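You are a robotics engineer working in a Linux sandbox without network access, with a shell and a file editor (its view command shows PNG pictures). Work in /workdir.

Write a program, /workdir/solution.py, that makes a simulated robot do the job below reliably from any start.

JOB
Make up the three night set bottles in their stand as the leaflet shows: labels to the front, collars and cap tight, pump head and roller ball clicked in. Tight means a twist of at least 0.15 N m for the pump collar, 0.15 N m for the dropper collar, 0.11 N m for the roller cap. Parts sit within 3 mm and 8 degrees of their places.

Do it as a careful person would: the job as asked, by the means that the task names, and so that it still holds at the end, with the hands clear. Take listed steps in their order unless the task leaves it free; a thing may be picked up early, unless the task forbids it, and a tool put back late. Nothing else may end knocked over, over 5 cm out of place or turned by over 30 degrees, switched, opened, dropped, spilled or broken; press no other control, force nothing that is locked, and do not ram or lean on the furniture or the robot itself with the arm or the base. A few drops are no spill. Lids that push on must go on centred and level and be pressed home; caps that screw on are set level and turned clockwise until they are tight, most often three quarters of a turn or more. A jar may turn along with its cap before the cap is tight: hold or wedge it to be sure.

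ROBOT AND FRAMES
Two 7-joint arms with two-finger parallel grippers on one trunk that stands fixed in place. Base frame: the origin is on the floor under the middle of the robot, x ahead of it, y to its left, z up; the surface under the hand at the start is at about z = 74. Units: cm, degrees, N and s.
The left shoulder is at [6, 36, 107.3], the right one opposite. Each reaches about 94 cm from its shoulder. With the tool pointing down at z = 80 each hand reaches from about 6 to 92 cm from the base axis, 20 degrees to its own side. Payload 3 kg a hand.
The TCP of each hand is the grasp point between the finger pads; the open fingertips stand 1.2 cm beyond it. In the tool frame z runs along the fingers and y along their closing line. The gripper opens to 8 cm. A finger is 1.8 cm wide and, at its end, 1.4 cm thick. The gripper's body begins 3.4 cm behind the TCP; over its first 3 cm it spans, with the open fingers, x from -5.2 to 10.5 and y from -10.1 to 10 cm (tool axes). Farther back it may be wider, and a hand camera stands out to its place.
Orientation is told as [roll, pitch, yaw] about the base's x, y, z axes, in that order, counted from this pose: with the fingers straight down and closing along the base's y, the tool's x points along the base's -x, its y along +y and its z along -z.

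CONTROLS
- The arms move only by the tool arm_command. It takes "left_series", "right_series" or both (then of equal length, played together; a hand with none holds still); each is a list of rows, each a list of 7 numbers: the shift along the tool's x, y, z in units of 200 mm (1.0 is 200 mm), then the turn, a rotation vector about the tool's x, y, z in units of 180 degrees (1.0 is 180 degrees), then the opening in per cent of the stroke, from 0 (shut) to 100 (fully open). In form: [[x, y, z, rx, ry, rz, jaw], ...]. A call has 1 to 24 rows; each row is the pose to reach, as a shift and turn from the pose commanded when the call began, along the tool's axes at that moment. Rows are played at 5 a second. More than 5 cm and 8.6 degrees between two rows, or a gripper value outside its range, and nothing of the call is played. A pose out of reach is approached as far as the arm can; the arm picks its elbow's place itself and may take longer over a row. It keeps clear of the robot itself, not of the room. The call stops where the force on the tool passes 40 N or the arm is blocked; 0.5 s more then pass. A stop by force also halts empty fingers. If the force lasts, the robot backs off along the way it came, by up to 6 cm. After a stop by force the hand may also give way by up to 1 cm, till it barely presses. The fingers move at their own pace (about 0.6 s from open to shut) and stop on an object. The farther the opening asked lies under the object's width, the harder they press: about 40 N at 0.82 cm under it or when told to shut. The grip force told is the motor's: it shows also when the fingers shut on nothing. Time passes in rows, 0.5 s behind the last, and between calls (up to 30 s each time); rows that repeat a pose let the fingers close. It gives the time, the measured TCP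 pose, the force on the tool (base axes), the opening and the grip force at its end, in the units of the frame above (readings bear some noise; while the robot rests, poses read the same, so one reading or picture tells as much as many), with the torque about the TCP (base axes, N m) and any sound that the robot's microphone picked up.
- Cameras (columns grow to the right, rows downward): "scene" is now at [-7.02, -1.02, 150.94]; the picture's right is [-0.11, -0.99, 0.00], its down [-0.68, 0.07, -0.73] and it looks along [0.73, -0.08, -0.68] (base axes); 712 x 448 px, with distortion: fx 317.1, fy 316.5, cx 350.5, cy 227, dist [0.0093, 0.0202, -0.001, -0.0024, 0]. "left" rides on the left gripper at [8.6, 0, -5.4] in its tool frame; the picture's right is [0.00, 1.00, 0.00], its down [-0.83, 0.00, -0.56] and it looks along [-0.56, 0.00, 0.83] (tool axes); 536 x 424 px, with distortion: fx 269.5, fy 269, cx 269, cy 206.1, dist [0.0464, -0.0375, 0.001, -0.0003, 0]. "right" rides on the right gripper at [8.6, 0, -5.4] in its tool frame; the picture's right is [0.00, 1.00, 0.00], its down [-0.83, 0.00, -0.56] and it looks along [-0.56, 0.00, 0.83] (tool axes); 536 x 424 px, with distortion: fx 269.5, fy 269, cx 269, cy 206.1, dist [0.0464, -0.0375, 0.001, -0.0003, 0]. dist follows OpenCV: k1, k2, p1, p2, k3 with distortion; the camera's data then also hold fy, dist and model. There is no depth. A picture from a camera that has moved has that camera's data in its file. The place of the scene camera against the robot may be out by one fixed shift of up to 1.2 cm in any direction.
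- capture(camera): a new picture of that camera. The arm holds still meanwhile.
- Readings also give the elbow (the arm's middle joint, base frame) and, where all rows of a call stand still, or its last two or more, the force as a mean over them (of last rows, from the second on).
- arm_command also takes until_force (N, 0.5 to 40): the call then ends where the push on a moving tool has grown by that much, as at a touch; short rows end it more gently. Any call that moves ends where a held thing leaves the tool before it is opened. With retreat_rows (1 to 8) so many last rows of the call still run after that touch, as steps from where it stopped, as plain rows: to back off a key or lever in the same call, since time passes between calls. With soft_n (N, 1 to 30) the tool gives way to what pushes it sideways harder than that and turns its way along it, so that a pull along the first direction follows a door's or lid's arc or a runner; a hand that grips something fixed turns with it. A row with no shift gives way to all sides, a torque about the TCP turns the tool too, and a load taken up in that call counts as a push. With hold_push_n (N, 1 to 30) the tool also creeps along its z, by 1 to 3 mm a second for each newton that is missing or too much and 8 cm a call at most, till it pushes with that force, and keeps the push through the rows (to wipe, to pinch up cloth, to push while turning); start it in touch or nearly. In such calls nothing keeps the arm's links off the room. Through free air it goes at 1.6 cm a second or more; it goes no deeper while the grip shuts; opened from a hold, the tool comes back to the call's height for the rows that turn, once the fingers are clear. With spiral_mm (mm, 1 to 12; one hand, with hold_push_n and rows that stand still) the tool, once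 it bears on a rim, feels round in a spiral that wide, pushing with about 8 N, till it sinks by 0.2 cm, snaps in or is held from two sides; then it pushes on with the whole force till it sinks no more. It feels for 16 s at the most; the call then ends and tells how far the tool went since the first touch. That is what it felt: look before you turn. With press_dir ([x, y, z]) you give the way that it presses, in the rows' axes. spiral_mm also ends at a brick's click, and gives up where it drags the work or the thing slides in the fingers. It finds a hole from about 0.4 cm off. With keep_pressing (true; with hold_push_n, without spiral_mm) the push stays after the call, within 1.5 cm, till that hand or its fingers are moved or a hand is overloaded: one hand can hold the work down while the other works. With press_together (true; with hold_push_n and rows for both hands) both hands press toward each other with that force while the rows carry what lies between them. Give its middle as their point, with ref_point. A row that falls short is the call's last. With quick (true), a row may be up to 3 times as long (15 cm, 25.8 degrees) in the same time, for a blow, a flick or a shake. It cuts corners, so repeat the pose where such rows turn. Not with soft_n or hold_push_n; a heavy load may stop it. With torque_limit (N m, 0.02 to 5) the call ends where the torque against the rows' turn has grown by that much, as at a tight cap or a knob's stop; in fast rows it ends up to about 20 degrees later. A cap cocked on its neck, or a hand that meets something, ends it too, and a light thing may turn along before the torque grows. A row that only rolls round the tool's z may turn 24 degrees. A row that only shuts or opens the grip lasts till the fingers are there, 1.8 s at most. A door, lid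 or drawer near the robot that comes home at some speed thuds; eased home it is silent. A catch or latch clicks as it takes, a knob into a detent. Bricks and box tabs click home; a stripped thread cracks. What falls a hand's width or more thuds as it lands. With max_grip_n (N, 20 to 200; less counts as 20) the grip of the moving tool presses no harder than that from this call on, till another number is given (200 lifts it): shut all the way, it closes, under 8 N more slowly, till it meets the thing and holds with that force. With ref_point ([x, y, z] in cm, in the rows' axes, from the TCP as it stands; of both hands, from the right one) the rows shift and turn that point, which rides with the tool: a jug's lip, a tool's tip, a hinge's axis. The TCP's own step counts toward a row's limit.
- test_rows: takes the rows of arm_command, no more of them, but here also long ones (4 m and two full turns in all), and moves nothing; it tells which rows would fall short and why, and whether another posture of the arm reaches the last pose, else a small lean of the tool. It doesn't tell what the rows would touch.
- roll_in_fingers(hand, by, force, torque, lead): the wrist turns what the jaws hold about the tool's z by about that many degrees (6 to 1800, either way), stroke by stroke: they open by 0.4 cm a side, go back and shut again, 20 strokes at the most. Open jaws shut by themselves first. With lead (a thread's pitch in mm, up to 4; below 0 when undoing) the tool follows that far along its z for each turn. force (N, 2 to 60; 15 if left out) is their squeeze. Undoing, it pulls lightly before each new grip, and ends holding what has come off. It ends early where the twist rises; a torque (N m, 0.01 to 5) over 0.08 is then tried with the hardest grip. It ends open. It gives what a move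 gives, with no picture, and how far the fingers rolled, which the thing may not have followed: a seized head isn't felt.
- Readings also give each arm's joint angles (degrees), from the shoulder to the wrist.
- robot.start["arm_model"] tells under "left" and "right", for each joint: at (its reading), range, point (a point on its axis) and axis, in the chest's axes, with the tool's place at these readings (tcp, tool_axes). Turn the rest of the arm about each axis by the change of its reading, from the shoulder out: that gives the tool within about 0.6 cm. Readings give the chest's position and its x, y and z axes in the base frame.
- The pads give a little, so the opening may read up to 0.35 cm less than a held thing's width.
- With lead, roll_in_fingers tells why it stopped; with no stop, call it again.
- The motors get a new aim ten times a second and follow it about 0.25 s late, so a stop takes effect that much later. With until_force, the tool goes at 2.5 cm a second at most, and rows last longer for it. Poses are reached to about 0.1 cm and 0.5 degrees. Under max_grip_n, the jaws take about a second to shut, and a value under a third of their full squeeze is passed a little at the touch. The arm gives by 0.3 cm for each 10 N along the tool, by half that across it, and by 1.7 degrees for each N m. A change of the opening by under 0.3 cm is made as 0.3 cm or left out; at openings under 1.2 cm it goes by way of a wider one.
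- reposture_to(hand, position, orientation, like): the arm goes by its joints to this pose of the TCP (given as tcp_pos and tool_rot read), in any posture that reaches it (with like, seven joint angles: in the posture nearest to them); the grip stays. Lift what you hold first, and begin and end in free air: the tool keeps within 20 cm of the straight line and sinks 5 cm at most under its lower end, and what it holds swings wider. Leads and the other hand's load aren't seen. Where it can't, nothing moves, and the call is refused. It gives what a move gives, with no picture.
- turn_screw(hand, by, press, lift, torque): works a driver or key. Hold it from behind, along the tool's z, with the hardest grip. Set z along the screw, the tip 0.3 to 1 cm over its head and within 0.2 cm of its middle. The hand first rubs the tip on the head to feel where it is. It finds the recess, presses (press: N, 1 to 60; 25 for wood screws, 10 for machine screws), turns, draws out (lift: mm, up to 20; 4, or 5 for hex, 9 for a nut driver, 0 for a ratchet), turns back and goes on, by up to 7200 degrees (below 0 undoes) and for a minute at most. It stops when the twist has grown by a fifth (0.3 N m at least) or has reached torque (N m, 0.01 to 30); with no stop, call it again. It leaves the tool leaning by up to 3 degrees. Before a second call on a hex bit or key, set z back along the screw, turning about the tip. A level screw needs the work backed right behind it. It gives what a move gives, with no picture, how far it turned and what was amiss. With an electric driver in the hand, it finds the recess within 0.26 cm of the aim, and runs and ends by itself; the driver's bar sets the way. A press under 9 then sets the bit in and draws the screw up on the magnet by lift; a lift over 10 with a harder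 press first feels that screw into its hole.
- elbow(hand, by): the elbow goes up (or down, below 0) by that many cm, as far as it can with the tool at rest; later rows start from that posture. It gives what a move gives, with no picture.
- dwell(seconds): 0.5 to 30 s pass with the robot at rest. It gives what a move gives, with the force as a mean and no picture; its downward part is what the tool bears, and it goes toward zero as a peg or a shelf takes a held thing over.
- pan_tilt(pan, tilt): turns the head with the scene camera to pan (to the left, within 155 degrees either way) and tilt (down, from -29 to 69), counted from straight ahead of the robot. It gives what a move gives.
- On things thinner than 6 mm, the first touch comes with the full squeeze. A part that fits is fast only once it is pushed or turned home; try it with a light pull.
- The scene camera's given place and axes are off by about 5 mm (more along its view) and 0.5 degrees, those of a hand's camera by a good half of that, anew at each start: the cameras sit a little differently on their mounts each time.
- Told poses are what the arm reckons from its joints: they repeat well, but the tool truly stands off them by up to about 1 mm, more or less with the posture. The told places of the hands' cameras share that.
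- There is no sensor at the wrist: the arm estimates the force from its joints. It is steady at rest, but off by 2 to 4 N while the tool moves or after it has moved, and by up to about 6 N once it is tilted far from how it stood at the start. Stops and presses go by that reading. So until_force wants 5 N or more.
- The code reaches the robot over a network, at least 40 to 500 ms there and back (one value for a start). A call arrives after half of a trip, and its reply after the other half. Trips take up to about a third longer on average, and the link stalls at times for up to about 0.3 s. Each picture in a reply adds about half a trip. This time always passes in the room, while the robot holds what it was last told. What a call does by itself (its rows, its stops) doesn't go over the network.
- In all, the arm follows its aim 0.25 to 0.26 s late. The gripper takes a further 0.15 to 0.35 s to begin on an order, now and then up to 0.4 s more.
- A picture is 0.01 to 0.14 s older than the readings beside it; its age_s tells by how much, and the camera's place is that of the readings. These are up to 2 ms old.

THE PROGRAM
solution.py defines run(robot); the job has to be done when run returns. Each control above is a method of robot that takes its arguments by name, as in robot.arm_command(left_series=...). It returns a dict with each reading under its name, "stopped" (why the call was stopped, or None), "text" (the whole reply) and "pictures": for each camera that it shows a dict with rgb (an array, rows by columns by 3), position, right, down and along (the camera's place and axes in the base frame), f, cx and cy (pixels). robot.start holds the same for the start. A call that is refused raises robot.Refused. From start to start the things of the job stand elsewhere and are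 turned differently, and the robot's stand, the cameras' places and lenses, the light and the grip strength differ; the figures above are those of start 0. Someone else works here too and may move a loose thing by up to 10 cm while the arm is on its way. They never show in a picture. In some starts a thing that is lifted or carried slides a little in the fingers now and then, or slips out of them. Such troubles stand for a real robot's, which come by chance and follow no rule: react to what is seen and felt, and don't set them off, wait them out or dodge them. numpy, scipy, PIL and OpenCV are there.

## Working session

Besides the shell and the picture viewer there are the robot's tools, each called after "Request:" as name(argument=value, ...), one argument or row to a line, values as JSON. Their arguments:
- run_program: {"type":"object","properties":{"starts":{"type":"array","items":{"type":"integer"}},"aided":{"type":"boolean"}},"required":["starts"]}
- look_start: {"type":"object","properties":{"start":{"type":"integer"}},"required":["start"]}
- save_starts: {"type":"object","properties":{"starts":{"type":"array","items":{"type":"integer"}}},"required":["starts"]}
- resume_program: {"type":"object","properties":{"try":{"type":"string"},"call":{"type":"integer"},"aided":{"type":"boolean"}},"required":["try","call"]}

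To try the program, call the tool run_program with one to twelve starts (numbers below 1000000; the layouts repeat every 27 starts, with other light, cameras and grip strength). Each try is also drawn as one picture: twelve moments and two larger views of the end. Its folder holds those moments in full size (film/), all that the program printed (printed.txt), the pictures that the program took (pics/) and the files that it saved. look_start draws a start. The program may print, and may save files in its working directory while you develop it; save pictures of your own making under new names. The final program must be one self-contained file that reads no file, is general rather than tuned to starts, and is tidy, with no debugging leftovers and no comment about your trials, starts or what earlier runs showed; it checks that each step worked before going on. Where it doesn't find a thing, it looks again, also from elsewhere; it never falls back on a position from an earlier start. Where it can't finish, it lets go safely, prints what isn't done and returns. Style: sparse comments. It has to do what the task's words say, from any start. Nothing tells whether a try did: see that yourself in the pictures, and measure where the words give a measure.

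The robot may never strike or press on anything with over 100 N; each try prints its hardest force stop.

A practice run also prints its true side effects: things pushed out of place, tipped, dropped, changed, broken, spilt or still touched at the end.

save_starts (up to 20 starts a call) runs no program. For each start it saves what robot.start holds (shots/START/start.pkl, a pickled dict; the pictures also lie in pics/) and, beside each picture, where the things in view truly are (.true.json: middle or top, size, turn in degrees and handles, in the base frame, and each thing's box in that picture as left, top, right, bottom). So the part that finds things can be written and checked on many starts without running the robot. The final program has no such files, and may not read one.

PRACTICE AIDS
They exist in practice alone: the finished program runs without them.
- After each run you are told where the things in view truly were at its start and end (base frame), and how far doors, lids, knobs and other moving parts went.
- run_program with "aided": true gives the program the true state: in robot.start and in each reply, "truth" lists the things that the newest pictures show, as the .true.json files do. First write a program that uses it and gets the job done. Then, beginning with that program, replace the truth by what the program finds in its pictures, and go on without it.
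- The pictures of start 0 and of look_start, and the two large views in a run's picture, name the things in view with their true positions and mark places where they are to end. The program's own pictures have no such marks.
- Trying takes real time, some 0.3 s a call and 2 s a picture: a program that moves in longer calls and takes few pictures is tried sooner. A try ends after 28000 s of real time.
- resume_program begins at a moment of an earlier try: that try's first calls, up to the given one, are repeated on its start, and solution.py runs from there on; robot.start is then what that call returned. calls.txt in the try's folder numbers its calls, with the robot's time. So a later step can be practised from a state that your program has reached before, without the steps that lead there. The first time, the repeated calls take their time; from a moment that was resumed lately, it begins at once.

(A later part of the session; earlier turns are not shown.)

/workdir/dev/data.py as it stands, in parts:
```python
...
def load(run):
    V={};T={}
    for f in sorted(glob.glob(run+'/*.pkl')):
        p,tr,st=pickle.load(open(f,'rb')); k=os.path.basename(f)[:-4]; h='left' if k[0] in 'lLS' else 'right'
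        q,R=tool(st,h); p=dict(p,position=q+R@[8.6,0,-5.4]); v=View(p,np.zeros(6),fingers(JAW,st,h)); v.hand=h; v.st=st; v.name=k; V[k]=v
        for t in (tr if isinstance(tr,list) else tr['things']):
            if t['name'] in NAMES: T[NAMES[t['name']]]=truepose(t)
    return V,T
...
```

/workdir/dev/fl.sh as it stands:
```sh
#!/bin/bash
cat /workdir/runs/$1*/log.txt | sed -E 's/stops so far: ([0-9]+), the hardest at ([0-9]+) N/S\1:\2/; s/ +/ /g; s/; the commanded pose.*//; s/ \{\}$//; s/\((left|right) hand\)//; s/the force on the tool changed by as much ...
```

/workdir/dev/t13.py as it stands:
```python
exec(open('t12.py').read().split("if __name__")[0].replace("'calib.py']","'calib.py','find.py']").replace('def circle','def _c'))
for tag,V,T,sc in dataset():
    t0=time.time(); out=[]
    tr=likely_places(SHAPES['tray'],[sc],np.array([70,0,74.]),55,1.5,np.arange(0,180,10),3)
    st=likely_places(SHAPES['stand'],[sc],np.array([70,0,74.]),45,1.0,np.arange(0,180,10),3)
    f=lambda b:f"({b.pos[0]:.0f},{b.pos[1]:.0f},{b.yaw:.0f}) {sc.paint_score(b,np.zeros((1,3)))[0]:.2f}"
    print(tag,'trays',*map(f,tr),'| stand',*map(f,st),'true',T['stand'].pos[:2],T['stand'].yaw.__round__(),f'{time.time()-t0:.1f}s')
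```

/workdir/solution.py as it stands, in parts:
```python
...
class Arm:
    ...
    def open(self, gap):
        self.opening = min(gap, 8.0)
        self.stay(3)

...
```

```bash
cd /workdir/dev; cat head5.py; echo -----; cat exp7.py; echo ------; cat t17.py | head -70
```

```text
TR0 = {'stand': {'name': 'bottle stand', 'centre': [72.9, 4.2, 75.4], 'size': [20.0, 7.6, 2.8], 'yaw': -94.0, 'tilt': 0, 'foot_top_z': [74.0, 76.8], 'box': [18, 232, 171, 285]}, 'lotion bottle': {'name': 'lotion bottle', 'centre': [76.0, 34.5, 79.4], 'size': [3.8, 3.8, 10.0], 'yaw': -76.0, 'tilt': 0, 'foot_top_z': [74.4, 84.4], 'box': [279, 258, 311, 326]}, 'serum bottle': {'name': 'serum bottle', 'centre': [77.2, -14.7, 78.4], 'size': [3.2, 3.2, 8.0], 'yaw': -104.0, 'tilt': 0, 'foot_top_z': [74.4, 82.4], 'box': [-22, 265, 14, 314]}, 'eye gel bottle': {'name': 'eye gel bottle', 'centre': [76.0, 24.0, 78.0], 'size': [2.6, 2.6, 7.2], 'yaw': -102.0, 'tilt': 0, 'foot_top_z': [74.4, 81.6], 'box': [216, 262, 238, 307]}, 'pump stem': {'name': 'pump stem', 'centre': [76.5, 41.0, 79.8], 'size': [2.3, 2.3, 10.4], 'yaw': -90.0, 'tilt': 0, 'foot_top_z': [74.6, 85.0], 'box': [333, 306, 349, 329]}, 'pipette': {'name': 'dropper pipette', 'centre': [79.5, -31.5, 79.2], 'size': [1.7, 1.7, 9.2], 'yaw': -84.0, 'tilt': 0, 'foot_top_z': [74.6, 83.8]}, 'pump collar': {'name': 'pump collar', 'centre': [69.0, 37.0, 75.3], 'size': [3.2, 3.2, 1.8], 'yaw': -90.0, 'tilt': 0, 'foot_top_z': [74.4, 76.2], 'box': [299, 227, 322, 250]}, 'pump head': {'name': 'pump head', 'centre': [69.2, 27.8, 75.3], 'size': [1.8, 3.3, 1.8], 'yaw': -20.0, 'tilt': 0, 'foot_top_z': [74.4, 76.2], 'box': [239, 233, 260, 249]}, 'dropper collar': {'name': 'dropper collar', 'centre': [70.6, -18.9, 75.3], 'size': [2.6, 2.6, 1.8], 'yaw': -84.0, 'tilt':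 0, 'foot_top_z': [74.4, 76.2]}, 'roller ball': {'name': 'roller ball', 'centre': [72.6, -32.3, 75.7], 'size': [1.5, 1.5, 2.2], 'yaw': -84.0, 'tilt': 0, 'foot_top_z': [74.6, 76.8]}, 'roller cap': {'name': 'roller cap', 'centre': [75.2, -24.5, 76.0], 'size': [2.4, 2.4, 3.2], 'yaw': -84.0, 'tilt': 0, 'foot_top_z': [74.4, 77.6]}, 'left serum tray': {'name': 'left serum tray', 'centre': [73.0, 31.5, 78.2], 'size': [27.0, 16.0, 8.4], 'yaw': -90.0, 'tilt': 0, 'foot_top_z': [74.0, 82.4], 'box': [181, 213, 368, 310]}, 'right serum tray': {'name': 'right serum tray', 'centre': [75.0, -22.5, 77.3], 'size': [27.0, 16.0, 6.6], 'yaw': -84.0, 'tilt': 0, 'foot_top_z': [74.0, 80.6], 'box': [-23, 219, 48, 298]}}
EYES = np.array([8.61, -0.00999999999999801, -5.349999999999994]), np.array([8.629999999999995, 0.14000000000000057, -5.430000000000007])


@guard
def run(robot):
    seed_truth(robot)
    readings = dict(robot.start)
    L, R = Arm(robot, readings, "left"), Arm(robot, readings, "right")
    def home(a):
        a.move([*a.pos[:2], max(a.pos[2], 97)]); a.opening = 8; a.move([50, 42 * a.sign, 102], tool_axes())
    _TR.update(TR0); seed_truth(robot)
    R.mount = np.array([-0.238, -0.24, 0.147, -0.035, -0.379, 0.246]); L.mount = np.array([0.023, 0.031, -0.457, 0.149, 0.103, -0.105])
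    L.eye_in_tool, R.eye_in_tool = EYES
    stand = {R: Body(SHAPES["stand"], [72.921, 4.227, 73.98], about_z(-94.236)), L: Body(SHAPES["stand"], [72.92, 4.178, 74.012], about_z(-94.346))}
    level = {R: -.02, L: .012}
    placed = {n: Body(SHAPES[n], stand[L].world((v[0], 0, .8)), stand[L].axes) for n, v in BOTTLES.items()}
    def T(*names):
        for n in names: t = _TR[n]; log("TRUE", n, t["centre"], t["foot_top_z"], t["yaw"], t.get("tilt"), {k: v for k, v in t.items() if k not in ("name", "centre", "size", "foot_top_z", "yaw", "tilt", "box")})

    def views(a, c, yaw, floor):
        d = max(16, (floor - c[2] + 5.4) / .893)
        a.move([*a.pos[:2], max(a.pos[2], 95)])
        return [a.look_at(c, d, yaw + (60 if yaw < -5 else -60)), a.look_at(c, d, yaw)]

    def pick(a, name, height, yaw, width, force, rnd=True):
        b = truth_body(name); b.pos[2] += level[a]
        a.opening = 8
        others = []
        if name in ("pump stem", "pipette", "roller ball"):
            t = Shape(); t.rods.append((0, 0, {"pump stem": .95, "pipette": .8, "roller ball": .95}[name], -9, -.02)); others = [Body(t, b.pos, np.eye(3))]
        vs = views(a, b.world((0, 0, height)), yaw, 89.5)
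        p0 = b.pos.copy()
        snap(b, vs, (.5, .5, 0), .05, others=others)
        sh = fit(b, vs, (.3, .3, .05), 0, 0 if rnd else 3, others, reaches=(3, 2, 2, 1.5))
        log("PICK", name, "share", sh, b.pos, "d", b.pos - p0, b.yaw)
        axes = tool_axes(yaw if rnd else yaw + wrap(b.yaw - _TR[name]["yaw"])); p = b.world((0, 0, height))
        a.opening = width + 1.4
        a.move([p[0], p[1], a.pos[2]], axes); a.move(p + UP * .3, axes, 2.5); a.settle(p, axes, within=.06)
        a.grip(force)
        hp, ha = (b.pos - a.pos) @ a.axes, a.axes.T @ b.axes
        log("grasp", hp); hp[1] = 0
        a.shift([0, 0, 2], .5); a.move([*p[:2], 97], step=3)
        return name, hp, ha

    def world(a, held):
        return Body(SHAPES[held[0]], a.pos + a.axes @ held[1], a.axes @ held[2])

    def in_hand(a, held, v):
        name, hp, ha = held
        h = world(a, held); pivot = -hp @ ha
        sc = snap(h, [v], (.12, 0, (-.3, 1.5)), .06, [(0, k, 0) for k in (-6, -3, 0, 3, 6)], frame=a.axes, pivot=pivot)
        sh = fit(h, [v], (.1, .03, .2), (.3, 3), .3, frame=a.axes, pivot=pivot, reaches=(3, 2, 2, 1.5))
        hp2, ha2 = (h.pos - a.pos) @ a.axes, a.axes.T @ h.axes
        d = a.axes.T @ (h.world(pivot) - a.pos)
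        log("HELD", name, "moved", d, rotvec(ha2 @ ha.T).round(1), "score", round(sc, 2), round(sh, 2), "gap", a.gap)
        return (name, hp2, ha2) if abs(d[2]) > .3 else held

    def hover(a, held, pos, yaw, lead, lift=.25):
        def goal():
            w = world(a, held)
            A = about_z(yaw) @ about_z(-w.yaw) @ w.axes
            A = about_z(yaw) @ held[2].T
            return pos - A @ (held[1] + held[2] @ lead), A
        P, A = goal()
        a.move([P[0], P[1], max(a.pos[2], P[2] + 3)], A, 3); a.move(P + UP * 2.5, A, 2)
        held = in_hand(a, held, a.look())
        P, A = goal(); P = P + UP * lift
        a.move(P + UP * .25, A, 1); a.settle(P, A, held[1] + held[2] @ lead)
        log("hover miss", world(a, held).world(lead) - pos)
        return held

    def measure(a, name, yaw, floor=93):
        b = placed[name]; s = stand[a]; H = BOTTLES[name][5]
        a.opening = 8
        vs = views(a, b.world((0, 0, H - 1)), yaw, floor)
        b.pos = s.world((BOTTLES[name][0], 0, POCKET_FLOOR)); b.axes = s.axes.copy()
        sh = fit(b, vs, (.05, .05, .1), 1, 1, [s] + list(placed.values()), reaches=(4, 3, 2, 2, 1.5))
        log("BOTTLE", name, (b.pos - s.pos) @ s.axes, "mouth", (b.world((0, 0, H)) - s.pos) @ s.axes, sh); T(name)
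        return b.world((0, 0, H))

    def down(a, held, goal_z, push=8, spiral=3):
        left = lambda: world(a, held).pos[2] - goal_z
        if left() > 2.5: a.shift([0, 0, 1.5 - left()], .3, until_force=6)
        r = a.shift([0, 0, -min(left() + .4, 2.4)], .1, until_force=6); log("DOWN", held[0], "left", round(left(), 2))
        if not r["stopped"]: r = a.shift([0, 0, -max(left(), 0) - .4], .1, until_force=6); log("DOWN", held[0], "left", round(left(), 2))
        if left() > .25:
            a.look(); T(held[0])
            a.stay(2, hold_push_n=push, spiral_mm=spiral); log("SPIRAL", held[0], "left", round(left(), 2))
            r = a.shift([0, 0, -min(max(left(), 0) + .4, 2.4)], .1, until_force=6); log("DOWN", held[0], "left", round(left(), 2))
        a.look(); T(held[0])

    def leave(a, name, width):
        a.open(width + .8); a.shift([0, 0, 4], 1); a.look(); T(name)

    def put_bottle(a, name, yaw_off, depth):
        at, half, sh, neck, bore, H, _ = BOTTLES[name]
        held = pick(a, name, sh - depth, _TR[name]["yaw"] + 90 + yaw_off, 2 * half, 30, False)
        s = stand[a]
        held = hover(a, held, s.world((at, 0, STAND_TOP)), s.yaw, np.zeros(3))
        down(a, held, s.pos[2] + POCKET_FLOOR); leave(a, name, 2 * half)
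        placed[name] = world(a, held)

    def insert(a, name, mouth, height, width, lead, yaw, goal, force=20, pickyaw=0, **k):
        for _ in range(3):
            try: held = pick(a, name, height, pickyaw, width, force, name != "pump head"); break
            except Trouble as e: log("SLIP", e); a.open(8); a.look(); T(name)
        w = world(a, held)
        held = hover(a, held, mouth, w.yaw + yaw - a.yaw if name != "pump head" else yaw, np.array([0, 0, -lead]))
        down(a, held, goal, **k)
        return held

    def roll(a, name, by, torque, n=3):
        for i in range(n):
            r = a.call("roll_in_fingers", hand=a.side, by=by, force=15, torque=torque, lead=3); a.opening = a.gap; a.look(); T(name)
            if "stopped:" in r["text"]: break

-----
TR0 = {'stand': {'name': 'bottle stand', 'centre': [72.9, 4.2, 75.4], 'size': [20.0, 7.6, 2.8], 'yaw': -94.0, 'tilt': 0, 'foot_top_z': [74.0, 76.8], 'box': [18, 232, 171, 285]}, 'lotion bottle': {'name': 'lotion bottle', 'centre': [76.0, 34.5, 79.4], 'size': [3.8, 3.8, 10.0], 'yaw': -76.0, 'tilt': 0, 'foot_top_z': [74.4, 84.4], 'box': [279, 258, 311, 326]}, 'serum bottle': {'name': 'serum bottle', 'centre': [77.2, -14.7, 78.4], 'size': [3.2, 3.2, 8.0], 'yaw': -104.0, 'tilt': 0, 'foot_top_z': [74.4, 82.4], 'box': [-22, 265, 14, 314]}, 'eye gel bottle': {'name': 'eye gel bottle', 'centre': [76.0, 24.0, 78.0], 'size': [2.6, 2.6, 7.2], 'yaw': -102.0, 'tilt': 0, 'foot_top_z': [74.4, 81.6], 'box': [216, 262, 238, 307]}, 'pump stem': {'name': 'pump stem', 'centre': [76.5, 41.0, 79.8], 'size': [2.3, 2.3, 10.4], 'yaw': -90.0, 'tilt': 0, 'foot_top_z': [74.6, 85.0], 'box': [333, 306, 349, 329]}, 'pipette': {'name': 'dropper pipette', 'centre': [79.5, -31.5, 79.2], 'size': [1.7, 1.7, 9.2], 'yaw': -84.0, 'tilt': 0, 'foot_top_z':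 [74.6, 83.8]}, 'pump collar': {'name': 'pump collar', 'centre': [69.0, 37.0, 75.3], 'size': [3.2, 3.2, 1.8], 'yaw': -90.0, 'tilt': 0, 'foot_top_z': [74.4, 76.2], 'box': [299, 227, 322, 250]}, 'pump head': {'name': 'pump head', 'centre': [69.2, 27.8, 75.3], 'size': [1.8, 3.3, 1.8], 'yaw': -20.0, 'tilt': 0, 'foot_top_z': [74.4, 76.2], 'box': [239, 233, 260, 249]}, 'dropper collar': {'name': 'dropper collar', 'centre': [70.6, -18.9, 75.3], 'size': [2.6, 2.6, 1.8], 'yaw': -84.0, 'tilt': 0, 'foot_top_z': [74.4, 76.2]}, 'roller ball': {'name': 'roller ball', 'centre': [72.6, -32.3, 75.7], 'size': [1.5, 1.5, 2.2], 'yaw': -84.0, 'tilt': 0, 'foot_top_z': [74.6, 76.8]}, 'roller cap': {'name': 'roller cap', 'centre': [75.2, -24.5, 76.0], 'size': [2.4, 2.4, 3.2], 'yaw': -84.0, 'tilt': 0, 'foot_top_z': [74.4, 77.6]}, 'left serum tray': {'name': 'left serum tray', 'centre': [73.0, 31.5, 78.2], 'size': [27.0, 16.0, 8.4], 'yaw': -90.0, 'tilt': 0, 'foot_top_z': [74.0, 82.4], 'box': [181, 213, 368, 310]}, 'right serum tray': {'name': 'right serum tray', 'centre': [75.0, -22.5, 77.3], 'size': [27.0, 16.0, 6.6], 'yaw': -84.0, 'tilt': 0, 'foot_top_z': [74.0, 80.6], 'box': [-23, 219, 48, 298]}}
EYES = np.array([8.61, -0.00999999999999801, -5.349999999999994]), np.array([8.629999999999995, 0.14000000000000057, -5.430000000000007])


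@guard
def run(robot):
    seed_truth(robot)
    readings = dict(robot.start)
    L, R = Arm(robot, readings, "left"), Arm(robot, readings, "right")
    def home(a):
        a.move([*a.pos[:2], max(a.pos[2], 97)]); a.opening = 8; a.move([50, 42 * a.sign, 102], tool_axes())
    _TR.update(TR0); seed_truth(robot)
    R.mount = np.array([-0.238, -0.24, 0.147, -0.035, -0.379, 0.246]); L.mount = np.array([0.023, 0.031, -0.457, 0.149, 0.103, -0.105])
    L.eye_in_tool, R.eye_in_tool = EYES
    stand = {R: Body(SHAPES["stand"], [72.921, 4.227, 73.98], about_z(-94.236)), L: Body(SHAPES["stand"], [72.92, 4.178, 74.012], about_z(-94.346))}
    level = {R: -.02, L: .012}
    placed = {n: Body(SHAPES[n], stand[L].world((v[0], 0, .8)), stand[L].axes) for n, v in BOTTLES.items()}
    def T(*names):
        for n in names: t = _TR[n]; log("TRUE", n, t["centre"], t["foot_top_z"], t["yaw"], t.get("tilt"), {k: v for k, v in t.items() if k not in ("name", "centre", "size", "foot_top_z", "yaw", "tilt", "box")})

    def views(a, c, yaw, floor):
        d = max(16, (floor - c[2] + 5.4) / .893)
        a.move([*a.pos[:2], max(a.pos[2], 95)])
        return [a.look_at(c, d, yaw + (60 if yaw < -5 else -60)), a.look_at(c, d, yaw)]

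    def pick(a, name, height, yaw, width, force, rnd=True):
        b = truth_body(name); b.pos[2] += level[a]
        a.opening = 8
        others = []
        if name in ("pump stem", "pipette", "roller ball"):
            t = Shape(); t.rods.append((0, 0, {"pump stem": .95, "pipette": .8, "roller ball": .95}[name], -9, -.02)); others = [Body(t, b.pos, np.eye(3))]
        vs = views(a, b.world((0, 0, height)), yaw, 89.5)
        p0 = b.pos.copy()
        snap(b, vs, (.5, .5, 0), .05, others=others)
        sh = fit(b, vs, (.3, .3, .05), 0, 0 if rnd else 3, others, reaches=(3, 2, 2, 1.5))
        log("PICK", name, "share", sh, b.pos, "d", b.pos - p0, b.yaw)
        axes = tool_axes(yaw if rnd else yaw + wrap(b.yaw - _TR[name]["yaw"])); p = b.world((0, 0, height))
        a.opening = width + 1.4
        a.move([p[0], p[1], a.pos[2]], axes); a.move(p + UP * .3, axes, 2.5); a.settle(p, axes, within=.06)
        a.grip(force)
        hp, ha = (b.pos - a.pos) @ a.axes, a.axes.T @ b.axes
        log("grasp", hp); hp[1] = 0
        a.shift([0, 0, 2], .5); a.move([*p[:2], 97], step=3)
        return name, hp, ha

    def world(a, held):
        return Body(SHAPES[held[0]], a.pos + a.axes @ held[1], a.axes @ held[2])

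    def in_hand(a, held, v):
        name, hp, ha = held
        h = world(a, held); pivot = -hp @ ha
        sc = snap(h, [v], (.12, 0, (-.3, 1.5)), .06, [(0, k, 0) for k in (-6, -3, 0, 3, 6)], frame=a.axes, pivot=pivot)
        sh = fit(h, [v], (.1, .03, .2), (.3, 3), .3, frame=a.axes, pivot=pivot, reaches=(3, 2, 2, 1.5))
        hp2, ha2 = (h.pos - a.pos) @ a.axes, a.axes.T @ h.axes
        d = a.axes.T @ (h.world(pivot) - a.pos)
        log("HELD", name, "moved", d, rotvec(ha2 @ ha.T).round(1), "score", round(sc, 2), round(sh, 2), "gap", a.gap)
        return (name, hp2, ha2) if abs(d[2]) > .3 else held

    def hover(a, held, pos, yaw, lead, lift=.25):
        def goal():
            w = world(a, held)
            A = about_z(yaw) @ about_z(-w.yaw) @ w.axes
            A = about_z(yaw) @ held[2].T
            return pos - A @ (held[1] + held[2] @ lead), A
        P, A = goal()
        a.move([P[0], P[1], max(a.pos[2], P[2] + 3)], A, 3); a.move(P + UP * 2.5, A, 2)
        held = in_hand(a, held, a.look())
        P, A = goal(); P = P + UP * lift
        a.move(P + UP * .25, A, 1); a.settle(P, A, held[1] + held[2] @ lead)
        log("hover miss", world(a, held).world(lead) - pos)
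        return held

    def measure(a, name, yaw, floor=93):
        b = placed[name]; s = stand[a]; H = BOTTLES[name][5]
        a.opening = 8
        vs = views(a, b.world((0, 0, H - 1)), yaw, floor)
        b.pos = s.world((BOTTLES[name][0], 0, POCKET_FLOOR)); b.axes = s.axes.copy()
        sh = fit(b, vs, (.05, .05, .1), 1, 1, [s] + list(placed.values()), reaches=(4, 3, 2, 2, 1.5))
        log("BOTTLE", name, (b.pos - s.pos) @ s.axes, "mouth", (b.world((0, 0, H)) - s.pos) @ s.axes, sh); T(name)
        return b.world((0, 0, H))

    def down(a, held, goal_z, push=8, spiral=3):
        left = lambda: world(a, held).pos[2] - goal_z
        if left() > 2.5: a.shift([0, 0, 1.5 - left()], .3, until_force=6)
        r = a.shift([0, 0, -min(left() + .4, 2.4)], .1, until_force=6); log("DOWN", held[0], "left", round(left(), 2))
        if not r["stopped"]: r = a.shift([0, 0, -max(left(), 0) - .4], .1, until_force=6); log("DOWN", held[0], "left", round(left(), 2))
        if left() > .25:
            a.look(); T(held[0])
            a.stay(2, hold_push_n=push, spiral_mm=spiral); log("SPIRAL", held[0], "left", round(left(), 2))
            r = a.shift([0, 0, -min(max(left(), 0) + .4, 2.4)], .1, until_force=6); log("DOWN", held[0], "left", round(left(), 2))
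        a.look(); T(held[0])

    def leave(a, name, width):
        a.open(width + .8); a.shift([0, 0, 4], 1); a.look(); T(name)

    def put_bottle(a, name, yaw_off, depth):
        at, half, sh, neck, bore, H, _ = BOTTLES[name]
        held = pick(a, name, sh - depth, _TR[name]["yaw"] + 90 + yaw_off, 2 * half, 30, False)
        s = stand[a]
        held = hover(a, held, s.world((at, 0, STAND_TOP)), s.yaw, np.zeros(3))
        down(a, held, s.pos[2] + POCKET_FLOOR); leave(a, name, 2 * half)
        placed[name] = world(a, held)

    def insert(a, name, mouth, height, width, lead, yaw, goal, force=20, pickyaw=0, **k):
        for _ in range(3):
            try: held = pick(a, name, height, pickyaw, width, force, name != "pump head"); break
            except Trouble as e: log("SLIP", e); a.open(8); a.look(); T(name)
        w = world(a, held)
        held = hover(a, held, mouth, w.yaw + yaw - a.yaw if name != "pump head" else yaw, np.array([0, 0, -lead]))
        down(a, held, goal, **k)
        return held

    def roll(a, name, by, torque, n=3):
        for i in range(n):
            r = a.call("roll_in_fingers", hand=a.side, by=by, force=15, torque=torque, lead=3); a.opening = a.gap; a.look(); T(name)
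            if "stopped:" in r["text"]: break


    a = L
    C = np.array([73.42, 10.57, 86.2]); D = np.array([-.17, .05, -1]); Y = 75
    a.opening = 0
    def TT():
        a.look(); log("TRUE", *[f"{n[:8]} {_TR[n]['centre']} {_TR[n]['foot_top_z']} y{_TR[n]['yaw']} t{_TR[n]['tilt']} |" for n in ("pump collar", "pump stem", "lotion bottle")])
    def regrip():
        a.open(4.4); a.move(C + UP * .3, tool_axes(Y), 1); a.settle(C, tool_axes(Y), within=.06); a.grip(60)
    def check(tag):
        a.move([*C[:2], a.pos[2] + .6], tool_axes(a.yaw), .3); a.look()
        up = _TR["lotion bottle"]["foot_top_z"][0] > 74.95
        log("RESULT", tag, "ENGAGED" if up else "free", _TR["pump stem"]["foot_top_z"], _TR["pump collar"]["foot_top_z"])
        a.shift([0, 0, -.6], .3)
        return up
    a.opening = 0
    for f in (12, 18, 24, 30, 35):
        r = a.shift(D * 2.4, .1, until_force=f); a.look(); T("pump head", "pump stem"); log("PRESS", a.force, a.pos, r.get("heard"))
        if r.get("heard"): break
    a.shift([0, 0, .8], .1); a.look(); T("pump head", "pump stem", "lotion bottle")
    a.shift([0, 0, -.8], .1)
    leave(a, "pump head", 1.8); TT()
    a.opening = 8
    a.look_at(np.array([73.5, 10.5, 86]), 18, -60)
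------
exec(open('t13.py').read().split("for tag,V")[0])
for tag,V,T,sc in dataset():
    o=[]
    for n,side in (('lotion bottle','left'),('serum bottle','right'),('eye gel bottle','left')):
        b=Body(SHAPES[n],T[n].pos,T[n].axes); o.append(np.round(turn_label_right(n,b,V[side][:3]),2))
    M=[]
    for n in ('dropper collar','roller cap','roller ball'):
        for m in ('dropper collar','roller cap','roller ball'):
            b,s=locate(n,V['right'][:3],T[m].pos,2.5,lambda p:74.4); M.append(s)
    print(tag,*o,np.round(M,2).reshape(3,3).tolist())
```

View /workdir/start0/pics/000_scene.png

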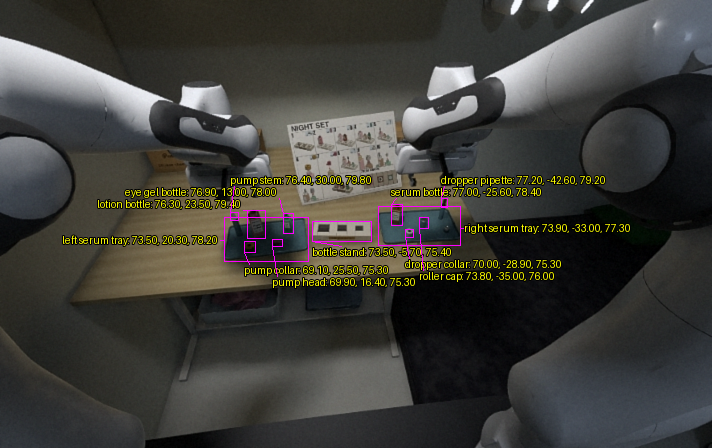

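```bash
cd /workdir; ls runs/047_start3 | head -8; ls runs/047_start3 | grep -v pkl; dev/fl.sh 047 190 | head -90
```

```text
calls.txt
film
film.png
log.txt
pics
printed.txt
solution.py
v0007.pkl
calls.txt
film
film.png
log.txt
pics
printed.txt
solution.py
[1] 405s l arm_3 p[73.45 10.56 88.96] r[0.2, -0.3, 74.9] F[0.2, 0.2, 1.4] Tz0.25 g4.43/0.0 S1:56
[2] 406s l arm_5 p[73.43 10.55 85.21] r[0.0, 0.2, 74.9] F[-1.0, -0.1, 2.2] Tz-0.2 g4.43/0.1 S1:56
[3] 407s l arm_2 p[73.44 10.67 84.81] r[0.1, 0.2, 74.9] F[-1.7, 0.1, 2.3] Tz0.0 g4.43/0.0 S1:56
[4] 408s l arm_2 p[73.46 10.57 84.9 ] r[0.0, 0.2, 74.9] F[0.4, -0.5, 1.6] Tz0.04 g4.43/0.1 S1:56
[5] 410s l arm_4 {'max_grip_n': 60} p[73.44 10.57 84.77] r[0.0, 0.2, 74.9] F[-1.3, -1.8, 2.1] Tz0.01 g3.16/31.6 S1:56
[6] 412s l arm_5 p[73.44 10.56 84.78] r[0.0, 0.1, 65.0] F[-1.1, 1.1, 1.6] Tz-0.08 g3.16/32.2 S1:56
[7] STEP 0 hand 65.0 Tz -0.08 collar 158.0 [83.6, 85.4] bottle -97.0 stand -95.0 None
[8] 413s l arm_5 p[73.44 10.56 84.76] r[0.0, 0.1, 54.8] F[-1.2, -0.4, 1.6] Tz0.08 g3.16/32.0 S1:56
[9] STEP 1 hand 54.8 Tz 0.08 collar 148.0 [83.6, 85.4] bottle -97.0 stand -95.0 None
[10] 415s l arm_5 p[73.43 10.56 84.75] r[0.0, 0.1, 44.7] F[-0.4, -1.4, 2.5] Tz0.02 g3.16/32.5 S1:56
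[11] STEP 2 hand 44.7 Tz 0.02 collar 138.0 [83.6, 85.4] bottle -97.0 stand -95.0 None
[12] 416s l arm_5 p[73.43 10.57 84.74] r[0.0, 0.2, 34.4] F[-1.2, -0.7, 0.9] Tz0.03 g3.16/31.9 S1:56
[13] STEP 3 hand 34.4 Tz 0.03 collar 127.0 [83.6, 85.4] bottle -97.0 stand -95.0 None
[14] 418s l arm_5 p[73.43 10.57 84.73] r[0.0, 0.2, 24.5] F[-1.4, -1.3, 0.4] Tz0.14 g3.16/31.6 S1:56
[15] STEP 4 hand 24.5 Tz 0.14 collar 117.0 [83.6, 85.4] bottle -97.0 stand -95.0 None
[16] 420s l arm_5 p[73.43 10.57 84.72] r[0.0, 0.2, 14.4] F[-1.1, -0.9, 0.3] Tz0.16 g3.16/31.7 S1:56
[17] STEP 5 hand 14.4 Tz 0.16 collar 107.0 [83.6, 85.4] bottle -97.0 stand -95.0 None
[18] 422s l arm_5 p[73.44 10.54 84.73] r[0.2, 0.0, 3.9] F[-0.3, 1.0, 3.0] Tz0.07 g3.13/30.7 S1:56
[19] STEP 6 hand 3.9 Tz 0.07 collar 104.0 [83.6, 85.4] bottle -97.0 stand -95.0 None
[20] 423s l arm_5 p[73.46 10.56 84.73] r[0.1, 0.1, -5.9] F[1.2, 1.7, 1.3] Tz0.42 g3.08/29.6 S1:56
[21] STEP 7 hand -5.9 Tz 0.42 collar 99.0 [83.6, 85.4] bottle -97.0 stand -95.0 None
[22] 425s l arm_5 p[73.43 10.53 84.73] r[0.1, -0.2, -15.8] F[2.4, -1.2, 3.0] Tz0.45 g3.08/29.5 S1:56
[23] STEP 8 hand -15.8 Tz 0.45 collar 90.0 [83.6, 85.4] bottle -101.0 stand -99.0 None
[24] 426s l arm_5 p[73.39 10.53 84.77] r[-0.2, 0.1, -26.4] F[-0.3, -4.1, -0.3] Tz0.47 g3.08/29.4 S1:56
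[25] STEP 9 hand -26.4 Tz 0.47 collar 80.0 [83.6, 85.4] bottle -109.0 stand -107.0 None
[26] 428s l arm_5 p[73.44 10.51 84.74] r[-0.3, 0.1, -36.5] F[-2.5, -2.4, 0.9] Tz0.39 g3.08/29.8 S1:56
[27] STEP 10 hand -36.5 Tz 0.39 collar 70.0 [83.6, 85.4] bottle -117.0 stand -115.0 None
[28] 430s l arm_5 p[73.42 10.51 84.74] r[-0.3, 0.2, -46.6] F[-2.9, -2.7, 1.7] Tz0.24 g3.08/29.2 S1:56
[29] STEP 11 hand -46.6 Tz 0.24 collar 59.0 [83.6, 85.4] bottle -125.0 stand -124.0 None
[30] 432s l arm_5 p[73.37 10.54 84.74] r[0.0, 0.2, -56.9] F[-2.4, -1.3, 0.5] Tz0.38 g3.08/29.4 S1:56
[31] STEP 12 hand -56.9 Tz 0.38 collar 49.0 [83.6, 85.4] bottle -134.0 stand -133.0 None
[32] 433s l arm_5 p[73.41 10.51 84.74] r[-0.3, 0.2, -67.2] F[-3.8, -3.0, 1.2] Tz0.15 g3.08/29.3 S1:56
[33] STEP 13 hand -67.2 Tz 0.15 collar 39.0 [83.6, 85.4] bottle -143.0 stand -141.0 None
[34] 435s l arm_5 p[73.38 10.51 84.74] r[-0.2, 0.2, -77.3] F[-1.8, -1.8, 1.3] Tz0.3 g3.08/29.6 S1:56
[35] STEP 14 hand -77.3 Tz 0.3 collar 29.0 [83.6, 85.4] bottle -152.0 stand -150.0 None
[36] 436s l arm_5 p[73.39 10.51 84.73] r[-0.1, 0.3, -87.5] F[-3.5, -2.3, 0.3] Tz0.4 g3.08/29.8 S1:56
[37] STEP 15 hand -87.5 Tz 0.4 collar 19.0 [83.6, 85.4] bottle -161.0 stand -159.0 None
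[38] 438s l arm_5 p[73.38 10.5 84.72] r[-0.2, 0.4, -97.7] F[-2.0, -1.8, 4.0] Tz0.29 g3.08/29.7 S1:56
[39] STEP 16 hand -97.7 Tz 0.29 collar 10.0 [83.6, 85.4] bottle -170.0 stand -168.0 None
[40] 440s l arm_5 p[73.39 10.53 84.71] r[-0.1, 0.2, -107.6] F[-0.9, -1.6, 4.5] Tz0.37 g3.08/29.8 S1:56
[41] STEP 17 hand -107.6 Tz 0.37 collar 0.0 [83.6, 85.4] bottle -179.0 stand -177.0 None
[42] 442s l arm_5 p[73.39 10.52 84.7 ] r[-0.1, 0.4, -118.0] F[-1.6, 0.0, 4.3] Tz0.13 g3.1/30.0 S1:56
[43] STEP 18 hand -118.0 Tz 0.13 collar -9.0 [83.6, 85.4] bottle 171.0 stand 173.0 None
[44] 443s l arm_3 p[73.41 10.55 84.65] r[-0.1, 0.4, -118.7] F[-0.1, 0.0, 1.4] Tz-0.15 g4.4/0.1 S1:56
[45] 445s l arm_5 p[73.42 10.5 89.65] r[-0.1, 0.4, -118.7] F[-1.1, -0.8, -1.1] Tz-0.11 g4.4/0.0 S1:56
[46] TRUE pump col [73.3, 10.4, 84.5] [83.6, 85.4] y-9.0 t0 | pump ste [73.3, 10.3, 82.2] [77.0, 87.4] y107.0 t0 | lotion b [73.3, 10.4, 79.8] [74.8, 84.8] y172.0 t0 |
```

```bash
cd /workdir; dev/fl.sh 045 170 | head -70; dev/fl.sh 045 220 | grep RESULT
```

```text
[1] 252s l arm_3 p[73.49 10.63 86.45] r[0.1, -0.2, 75.9] F[-0.9, -1.2, 3.7] Tz-0.02 g4.37/0.0 S1:56
[2] 255s l arm_14 p[73.44 10.63 86.42] r[0.0, -0.2, -4.4] F[-1.6, -0.3, 2.7] Tz-0.08 g4.37/0.1 S1:56
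[3] TRUE pump col [73.4, 10.5, 85.4] [84.4, 86.3] y-23.0 t1 | pump ste [73.5, 10.6, 83.1] [77.9, 88.4] y-55.0 t1 | lotion b [73.4, 10.6, 79.8] [74.8, 84.8] y-95.0 t0 |
[4] 257s l arm_2 p[73.47 10.59 88. ] r[-0.1, 0.3, -3.8] F[-1.3, 0.3, -0.5] Tz-0.07 g2.38/0.0 S1:56
[5] 258s l arm_2 p[73.49 10.49 87.7 ] r[-0.1, 0.3, -3.8] F[-0.6, 1.2, 0.8] Tz0.15 g2.38/0.1 S1:56
[6] 259s l arm_4 {'max_grip_n': 40} p[73.49 10.49 87.72] r[0.0, 0.3, -3.8] F[-0.4, 1.2, 1.0] Tz0.16 g1.08/31.6 S1:56
[7] 261s l arm_5 p[73.42 10.6 90.98] r[0.0, -0.2, -3.8] F[-1.6, 0.5, 1.0] Tz0.01 g1.08/32.2 S1:56
[8] 262s l arm_2 p[73.42 10.58 90.56] r[0.0, -0.2, -3.8] F[-0.5, 0.3, 0.6] Tz-0.09 g1.08/31.9 S1:56
[9] 263s l arm_3 p[73.43 10.58 90.56] r[0.0, -0.2, -3.8] F[-0.4, 0.3, 0.7] Tz-0.09 g2.4/0.1 S1:56
[10] TRUE pump col [73.5, 10.6, 85.4] [84.5, 86.3] y-21.0 t1 | pump ste [73.5, 10.6, 83.1] [77.9, 88.3] y-54.0 t1 | lotion b [73.4, 10.6, 79.8] [74.8, 84.8] y-94.0 t0 |
[10] DROP both 3 False [73.5, 10.6, 85.4] 1 1 [73.43 10.58 90.56]
[11] 264s l arm_3 p[73.39 10.57 87.91] r[0.0, -0.1, -4.3] F[-1.3, -1.6, 2.8] Tz-0.09 g2.4/0.0 S1:56
[12] 265s l arm_2 p[73.47 10.54 87.65] r[0.0, -0.1, -4.3] F[-0.9, -0.3, 3.1] Tz0.11 g2.4/0.1 S1:56
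[13] 267s l arm_4 {'max_grip_n': 40} p[73.47 10.53 87.66] r[0.0, -0.1, -4.3] F[-1.1, -0.4, 3.1] Tz0.11 g1.08/31.6 S1:56
[14] 269s l arm_6 p[73.5 10.53 91.91] r[-0.1, 0.3, -3.8] F[-2.7, -1.4, -1.4] Tz-0.2 g1.08/31.5 S1:56
[15] 270s l arm_2 p[73.48 10.65 91.69] r[-0.1, 0.3, -3.8] F[-1.1, -1.5, 1.8] Tz-0.09 g1.08/32.3 S1:56
[16] 271s l arm_2 p[73.38 10.52 91.62] r[-0.1, 0.3, -3.8] F[-1.3, -0.1, 2.7] Tz-0.03 g1.08/32.1 S1:56
[17] 272s l arm_2 p[73.44 10.63 91.7 ] r[-0.1, 0.3, -3.8] F[1.4, 0.2, 2.7] Tz0.13 g1.08/32.2 S1:56
[18] 273s l arm_2 p[73.48 10.58 91.58] r[-0.1, 0.3, -3.8] F[-1.3, 2.2, 1.2] Tz-0.04 g1.08/32.6 S1:56
[19] 274s l arm_3 p[73.48 10.58 91.59] r[-0.1, 0.2, -3.8] F[-1.4, 2.1, 1.3] Tz-0.03 g2.38/0.1 S1:56
[20] TRUE pump col [73.4, 10.6, 85.4] [84.4, 86.3] y-21.0 t1 | pump ste [73.5, 10.6, 83.1] [77.9, 88.4] y-53.0 t1 | lotion b [73.4, 10.6, 79.8] [74.8, 84.8] y-94.0 t0 |
[20] DROP both 4 False [73.4, 10.6, 85.4] 1 1 [73.48 10.58 91.59]
[21] 276s l arm_4 p[73.36 10.54 88.08] r[0.0, 0.0, -4.2] F[-0.4, -0.1, 1.3] Tz0.0 g2.38/0.1 S1:56
[22] 276s l arm_2 p[73.53 10.55 87.65] r[0.0, 0.0, -4.2] F[-1.9, 0.1, -0.4] Tz-0.08 g2.38/0.1 S1:56
[23] 278s l arm_4 {'max_grip_n': 40} p[73.52 10.56 87.65] r[0.0, 0.0, -4.2] F[-1.7, 0.3, -0.4] Tz-0.09 g1.08/32.4 S1:56
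[24] 280s l arm_7 p[73.41 10.55 92.94] r[0.0, 0.0, -4.2] F[0.3, -0.6, 0.9] Tz0.04 g1.08/31.9 S1:56
[25] 281s l arm_2 p[73.42 10.54 92.64] r[0.0, 0.0, -4.2] F[-1.7, 1.1, 1.5] Tz0.01 g1.08/31.6 S1:56
[26] 283s l arm_3 p[73.42 10.55 92.64] r[0.0, 0.0, -4.2] F[-1.8, 1.0, 1.5] Tz0.0 g2.38/0.0 S1:56
[27] TRUE pump col [73.4, 10.6, 85.4] [84.4, 86.4] y-15.0 t2 | pump ste [73.5, 10.6, 83.1] [77.9, 88.4] y-49.0 t2 | lotion b [73.4, 10.6, 79.8] [74.8, 84.8] y-94.0 t0 |
[27] DROP both 5 False [73.4, 10.6, 85.4] 2 2 [73.42 10.55 92.64]
[28] 284s l arm_5 p[73.48 10.57 87.95] r[0.0, 0.1, -3.7] F[-1.7, -0.4, 0.7] Tz-0.07 g2.38/0.0 S1:56
[29] 285s l arm_2 p[73.47 10.59 87.75] r[0.0, 0.1, -3.7] F[-0.1, -2.1, 2.4] Tz0.07 g2.38/0.1 S1:56
[30] 287s l arm_4 {'max_grip_n': 40} p[73.48 10.59 87.76] r[0.0, 0.1, -3.7] F[0.0, -2.1, 2.4] Tz0.07 g1.05/31.7 S1:56
[31] 289s l arm_9 p[73.42 10.54 93.98] r[0.0, 0.0, -4.2] F[-0.7, -1.1, -1.1] Tz-0.04 g1.05/31.2 S1:56
[32] 290s l arm_2 p[73.43 10.54 93.61] r[0.0, 0.0, -4.2] F[-3.5, -0.2, 1.6] Tz0.01 g1.05/32.0 S1:56
[33] 292s l arm_3 p[73.43 10.54 93.62] r[0.0, 0.0, -4.2] F[-3.6, 0.1, 1.5] Tz0.01 g2.35/0.0 S1:56
[34] TRUE pump col [73.4, 10.6, 85.4] [84.4, 86.4] y-16.0 t2 | pump ste [73.5, 10.6, 83.1] [77.9, 88.4] y-48.0 t2 | lotion b [73.4, 10.6, 79.8] [74.8, 84.8] y-94.0 t0 |
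[34] DROP both 6 False [73.4, 10.6, 85.4] 2 2 [73.43 10.54 93.62]
[35] 293s l arm_5 p[73.51 10.69 87.94] r[0.1, -0.1, -3.8] F[-1.4, 0.9, 2.1] Tz-0.06 g2.35/0.1 S1:56
[36] 294s l arm_2 p[73.42 10.43 87.79] r[0.1, -0.1, -3.8] F[0.6, 0.2, 2.7] Tz-0.03 g2.35/0.0 S1:56
[37] 295s l arm_2 p[73.53 10.68 87.69] r[0.1, -0.1, -3.8] F[0.6, -1.0, 0.8] Tz-0.18 g2.35/0.0 S1:56
[38] 296s l arm_2 p[73.45 10.52 87.72] r[0.1, -0.1, -3.8] F[0.6, 0.2, 0.7] Tz-0.01 g2.35/0.2 S1:56
[39] 298s l arm_4 {'max_grip_n': 40} p[73.46 10.53 87.7 ] r[0.1, -0.1, -3.8] F[0.5, 0.2, 0.7] Tz0.0 g1.08/31.7 S1:56
[40] 300s l arm_5 p[73.45 10.59 90.94] r[0.1, -0.1, -3.8] F[-1.9, -0.6, 0.0] Tz-0.06 g1.08/32.3 S1:56
[41] 301s l arm_2 p[73.44 10.58 90.7 ] r[0.1, -0.1, -3.8] F[-0.2, 0.0, 0.2] Tz-0.04 g1.08/32.2 S1:56
[42] 302s l arm_3 p[73.44 10.57 90.69] r[0.1, -0.1, -3.8] F[-0.1, -0.3, 0.6] Tz-0.04 g2.38/0.1 S1:56
[43] TRUE pump col [73.5, 10.6, 85.4] [84.4, 86.3] y-17.0 t1 | pump ste [73.5, 10.6, 83.1] [77.9, 88.4] y-49.0 t1 | lotion b [73.4, 10.6, 79.8] [74.8, 84.8] y-94.0 t0 |
[43] DROP both 3 False [73.5, 10.6, 85.4] 1 1 [73.44 10.57 90.69]
[44] 303s l arm_3 p[73.42 10.57 87.93] r[0.1, 0.0, -4.4] F[-2.1, -1.0, 2.5] Tz-0.07 g2.38/0.0 S1:56
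[45] 304s l arm_2 p[73.43 10.54 87.73] r[0.1, 0.0, -4.3] F[-2.3, -0.7, 2.3] Tz0.02 g2.38/0.1 S1:56
[46] 306s l arm_4 {'max_grip_n': 40} p[73.48 10.53 87.77] r[0.1, 0.0, -4.3] F[-2.0, -0.8, 3.1] Tz0.07 g1.08/32.0 S1:56
[47] 308s l arm_6 p[73.47 10.6 91.9 ] r[-0.4, -0.1, -3.8] F[-2.2, 1.5, -1.0] Tz0.05 g1.08/31.8 S1:56
[48] 309s l arm_2 p[73.35 10.57 91.7 ] r[-0.4, -0.1, -3.9] F[-1.1, -1.2, 1.0] Tz0.1 g1.08/32.3 S1:56
[49] 310s l arm_2 p[73.47 10.57 91.63] r[-0.4, -0.1, -3.8] F[-0.5, 0.3, 2.4] Tz0.05 g1.08/32.0 S1:56
[50] 311s l arm_3 p[73.48 10.56 91.63] r[-0.4, -0.1, -3.8] F[-0.4, 0.3, 2.6] Tz0.03 g2.38/0.1 S1:56
[51] TRUE pump col [73.4, 10.6, 85.4] [84.4, 86.4] y-20.0 t2 | pump ste [73.5, 10.6, 83.1] [77.9, 88.4] y-51.0 t2 | lotion b [73.4, 10.6, 79.8] [74.8, 84.8] y-94.0 t0 |
[51] DROP both 4 False [73.4, 10.6, 85.4] 2 2 [73.48 10.56 91.63]
[52] 313s l arm_4 p[73.41 10.53 88. ] r[0.1, 0.0, -3.8] F[-0.8, -0.5, -0.4] Tz-0.16 g2.38/0.1 S1:56
[53] 314s l arm_2 p[73.48 10.61 87.63] r[0.1, 0.1, -3.9] F[1.1, -1.4, 1.9] Tz-0.01 g2.38/0.0 S1:56
[54] 316s l arm_4 {'max_grip_n': 40} p[73.48 10.61 87.64] r[0.1, 0.0, -4.4] F[-0.2, -1.9, 2.4] Tz0.06 g1.08/32.1 S1:56
[55] 317s l arm_7 p[73.44 10.55 92.99] r[0.1, 0.1, -3.9] F[-0.6, -0.8, -0.8] Tz-0.12 g1.08/32.1 S1:56
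[56] 318s l arm_2 p[73.45 10.53 92.66] r[0.1, 0.0, -3.9] F[-2.1, -1.2, 1.4] Tz-0.14 g1.08/31.8 S1:56
[57] 320s l arm_3 p[73.45 10.53 92.66] r[0.1, 0.0, -3.9] F[-2.3, -1.3, 1.3] Tz-0.15 g2.38/0.0 S1:56
[58] TRUE pump col [73.4, 10.7, 85.4] [84.5, 86.3] y-21.0 t1 | pump ste [73.5, 10.6, 83.1] [77.9, 88.3] y-48.0 t1 | lotion b [73.4, 10.6, 79.8] [74.8, 84.8] y-94.0 t0 |
[58] DROP both 5 False [73.4, 10.7, 85.4] 1 1 [73.45 10.53 92.66]
[59] 322s l arm_5 p[73.41 10.6 87.98] r[0.1, 0.0, -3.9] F[-1.5, 0.1, 1.2] Tz-0.02 g2.38/0.1 S1:56
[60] 323s l arm_2 p[73.49 10.55 87.55] r[0.1, 0.1, -3.9] F[-0.4, -1.7, 3.6] Tz0.04 g2.38/0.0 S1:56
[61] 324s l arm_4 {'max_grip_n': 40} p[73.49 10.58 87.6 ] r[0.2, 0.0, -3.9] F[-0.2, -0.2, 4.0] Tz0.0 g1.08/31.7 S1:56
[62] 327s l arm_9 p[73.42 10.61 93.85] r[-0.3, 0.0, -3.9] F[-0.6, -1.0, -0.4] Tz-0.02 g1.08/31.8 S1:56
[63] 328s l arm_2 p[73.46 10.53 93.69] r[-0.4, 0.0, -3.8] F[-0.6, -1.7, 1.2] Tz-0.04 g1.08/31.7 S1:56
```

```bash
cd /workdir; grep -h "heard" runs/050*/log.txt runs/015*/log.txt | cut -c1-330 | head -5; cat runs/045*/solution.py | tail -42; ls shots/3 shots/3/pics; python3 - <<'E'
import json
print(json.load(open('/workdir/shots/21/pics/000_scene.true.json')) if 0 else '')
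E
nproc; free -g | head -2
```

```text
[5]   514s l arm_24 {'until_force': 24} p[73.69 10.5  87.59] r[-0.4, -0.2, -4.6] F[-2.8, -0.1, 2.1] Tz-0.1 g1.73/31.9 heard: snap stops so far: 1, the hardest at 56 N stopped in row 20 (left hand): the force on the tool changed by as much as was asked; the commanded pose now lies on the row's line, as far along as the tool got
[147]   498s r arm_12 {'until_force': 35} p[72.79 -1.68 83.26] r[0.1, -1.2, -4.4] F[-7.4, -5.1, 35.1] Tz0.04 g1.4/32.2 heard: snap
        for _ in range(3):
            try: held = pick(a, name, height, pickyaw, width, force, name != "pump head"); break
            except Trouble as e: log("SLIP", e); a.open(8); a.look(); T(name)
        w = world(a, held)
        held = hover(a, held, mouth, w.yaw + yaw - a.yaw if name != "pump head" else yaw, np.array([0, 0, -lead]))
        down(a, held, goal, **k)
        return held

    def roll(a, name, by, torque, n=3):
        for i in range(n):
            r = a.call("roll_in_fingers", hand=a.side, by=by, force=15, torque=torque, lead=3); a.opening = a.gap; a.look(); T(name)
            if "stopped:" in r["text"]: break


    a = L
    C = np.array([73.42, 10.57, 86.2]); D = np.array([-.17, .05, -1]); Y = 75
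    a.opening = 0
    def TT():
        a.look(); log("TRUE", *[f"{n[:8]} {_TR[n]['centre']} {_TR[n]['foot_top_z']} y{_TR[n]['yaw']} t{_TR[n]['tilt']} |" for n in ("pump collar", "pump stem", "lotion bottle")])
    def regrip():
        a.open(4.4); a.move(C + UP * .3, tool_axes(Y), 1); a.settle(C, tool_axes(Y), within=.06); a.grip(60)
    def check(tag):
        a.move([*C[:2], a.pos[2] + .6], tool_axes(a.yaw), .3); a.look()
        up = _TR["lotion bottle"]["foot_top_z"][0] > 74.95
        log("RESULT", tag, "ENGAGED" if up else "free", _TR["pump stem"]["foot_top_z"], _TR["pump collar"]["foot_top_z"])
        a.shift([0, 0, -.6], .3)
        return up
    A = tool_axes(-4); X = np.array([73.44, 10.57, 0])
    caught = lambda: _TR["pump collar"]["centre"][2] < 85.29
    a.open(4.4); a.move(a.pos, A); TT()
    for h in (3, 4, 5, 6) * 6:
        t = _TR["pump stem"]; g = np.array([73.46, 10.56, t["foot_top_z"][1] - .7])
        a.opening = 2.4
        a.move(g + UP * .3, A, 1.5); a.settle(g, A, within=.08); a.grip(40)
        a.move(X + UP * (87.95 + h), A, 1); a.settle(X + UP * (87.65 + h), A, within=.05)
        a.open(2.4); TT(); log("DROP both", h, caught(), _TR["pump collar"]["centre"], _TR["pump collar"]["tilt"], _TR["pump stem"]["tilt"], a.pos)
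        if caught():
            a.opening = 4.4; g = X + UP * 86.1
            a.move(g + UP * .3, A, 1.5); a.settle(g, A, within=.08); a.grip(40)
            a.play([(UP * .012 * k, UP * 8 * k) for k in range(1, 13)]); a.shift([0, 0, .2]); a.open(4.4); a.move(X + UP * 89, A); TT()
            if caught(): log("STILL"); break
    a.shift([0, 0, 5]); TT()
shots/3:
pics
start.pkl

shots/3/pics:
000_left.json
000_left.png
000_left.true.json
000_right.json
000_right.png
000_right.true.json
000_scene.json
000_scene.png
000_scene.true.json

2
               total        used        free      shared  buff/cache   available
Mem:               3           0           3           0           0           3
```

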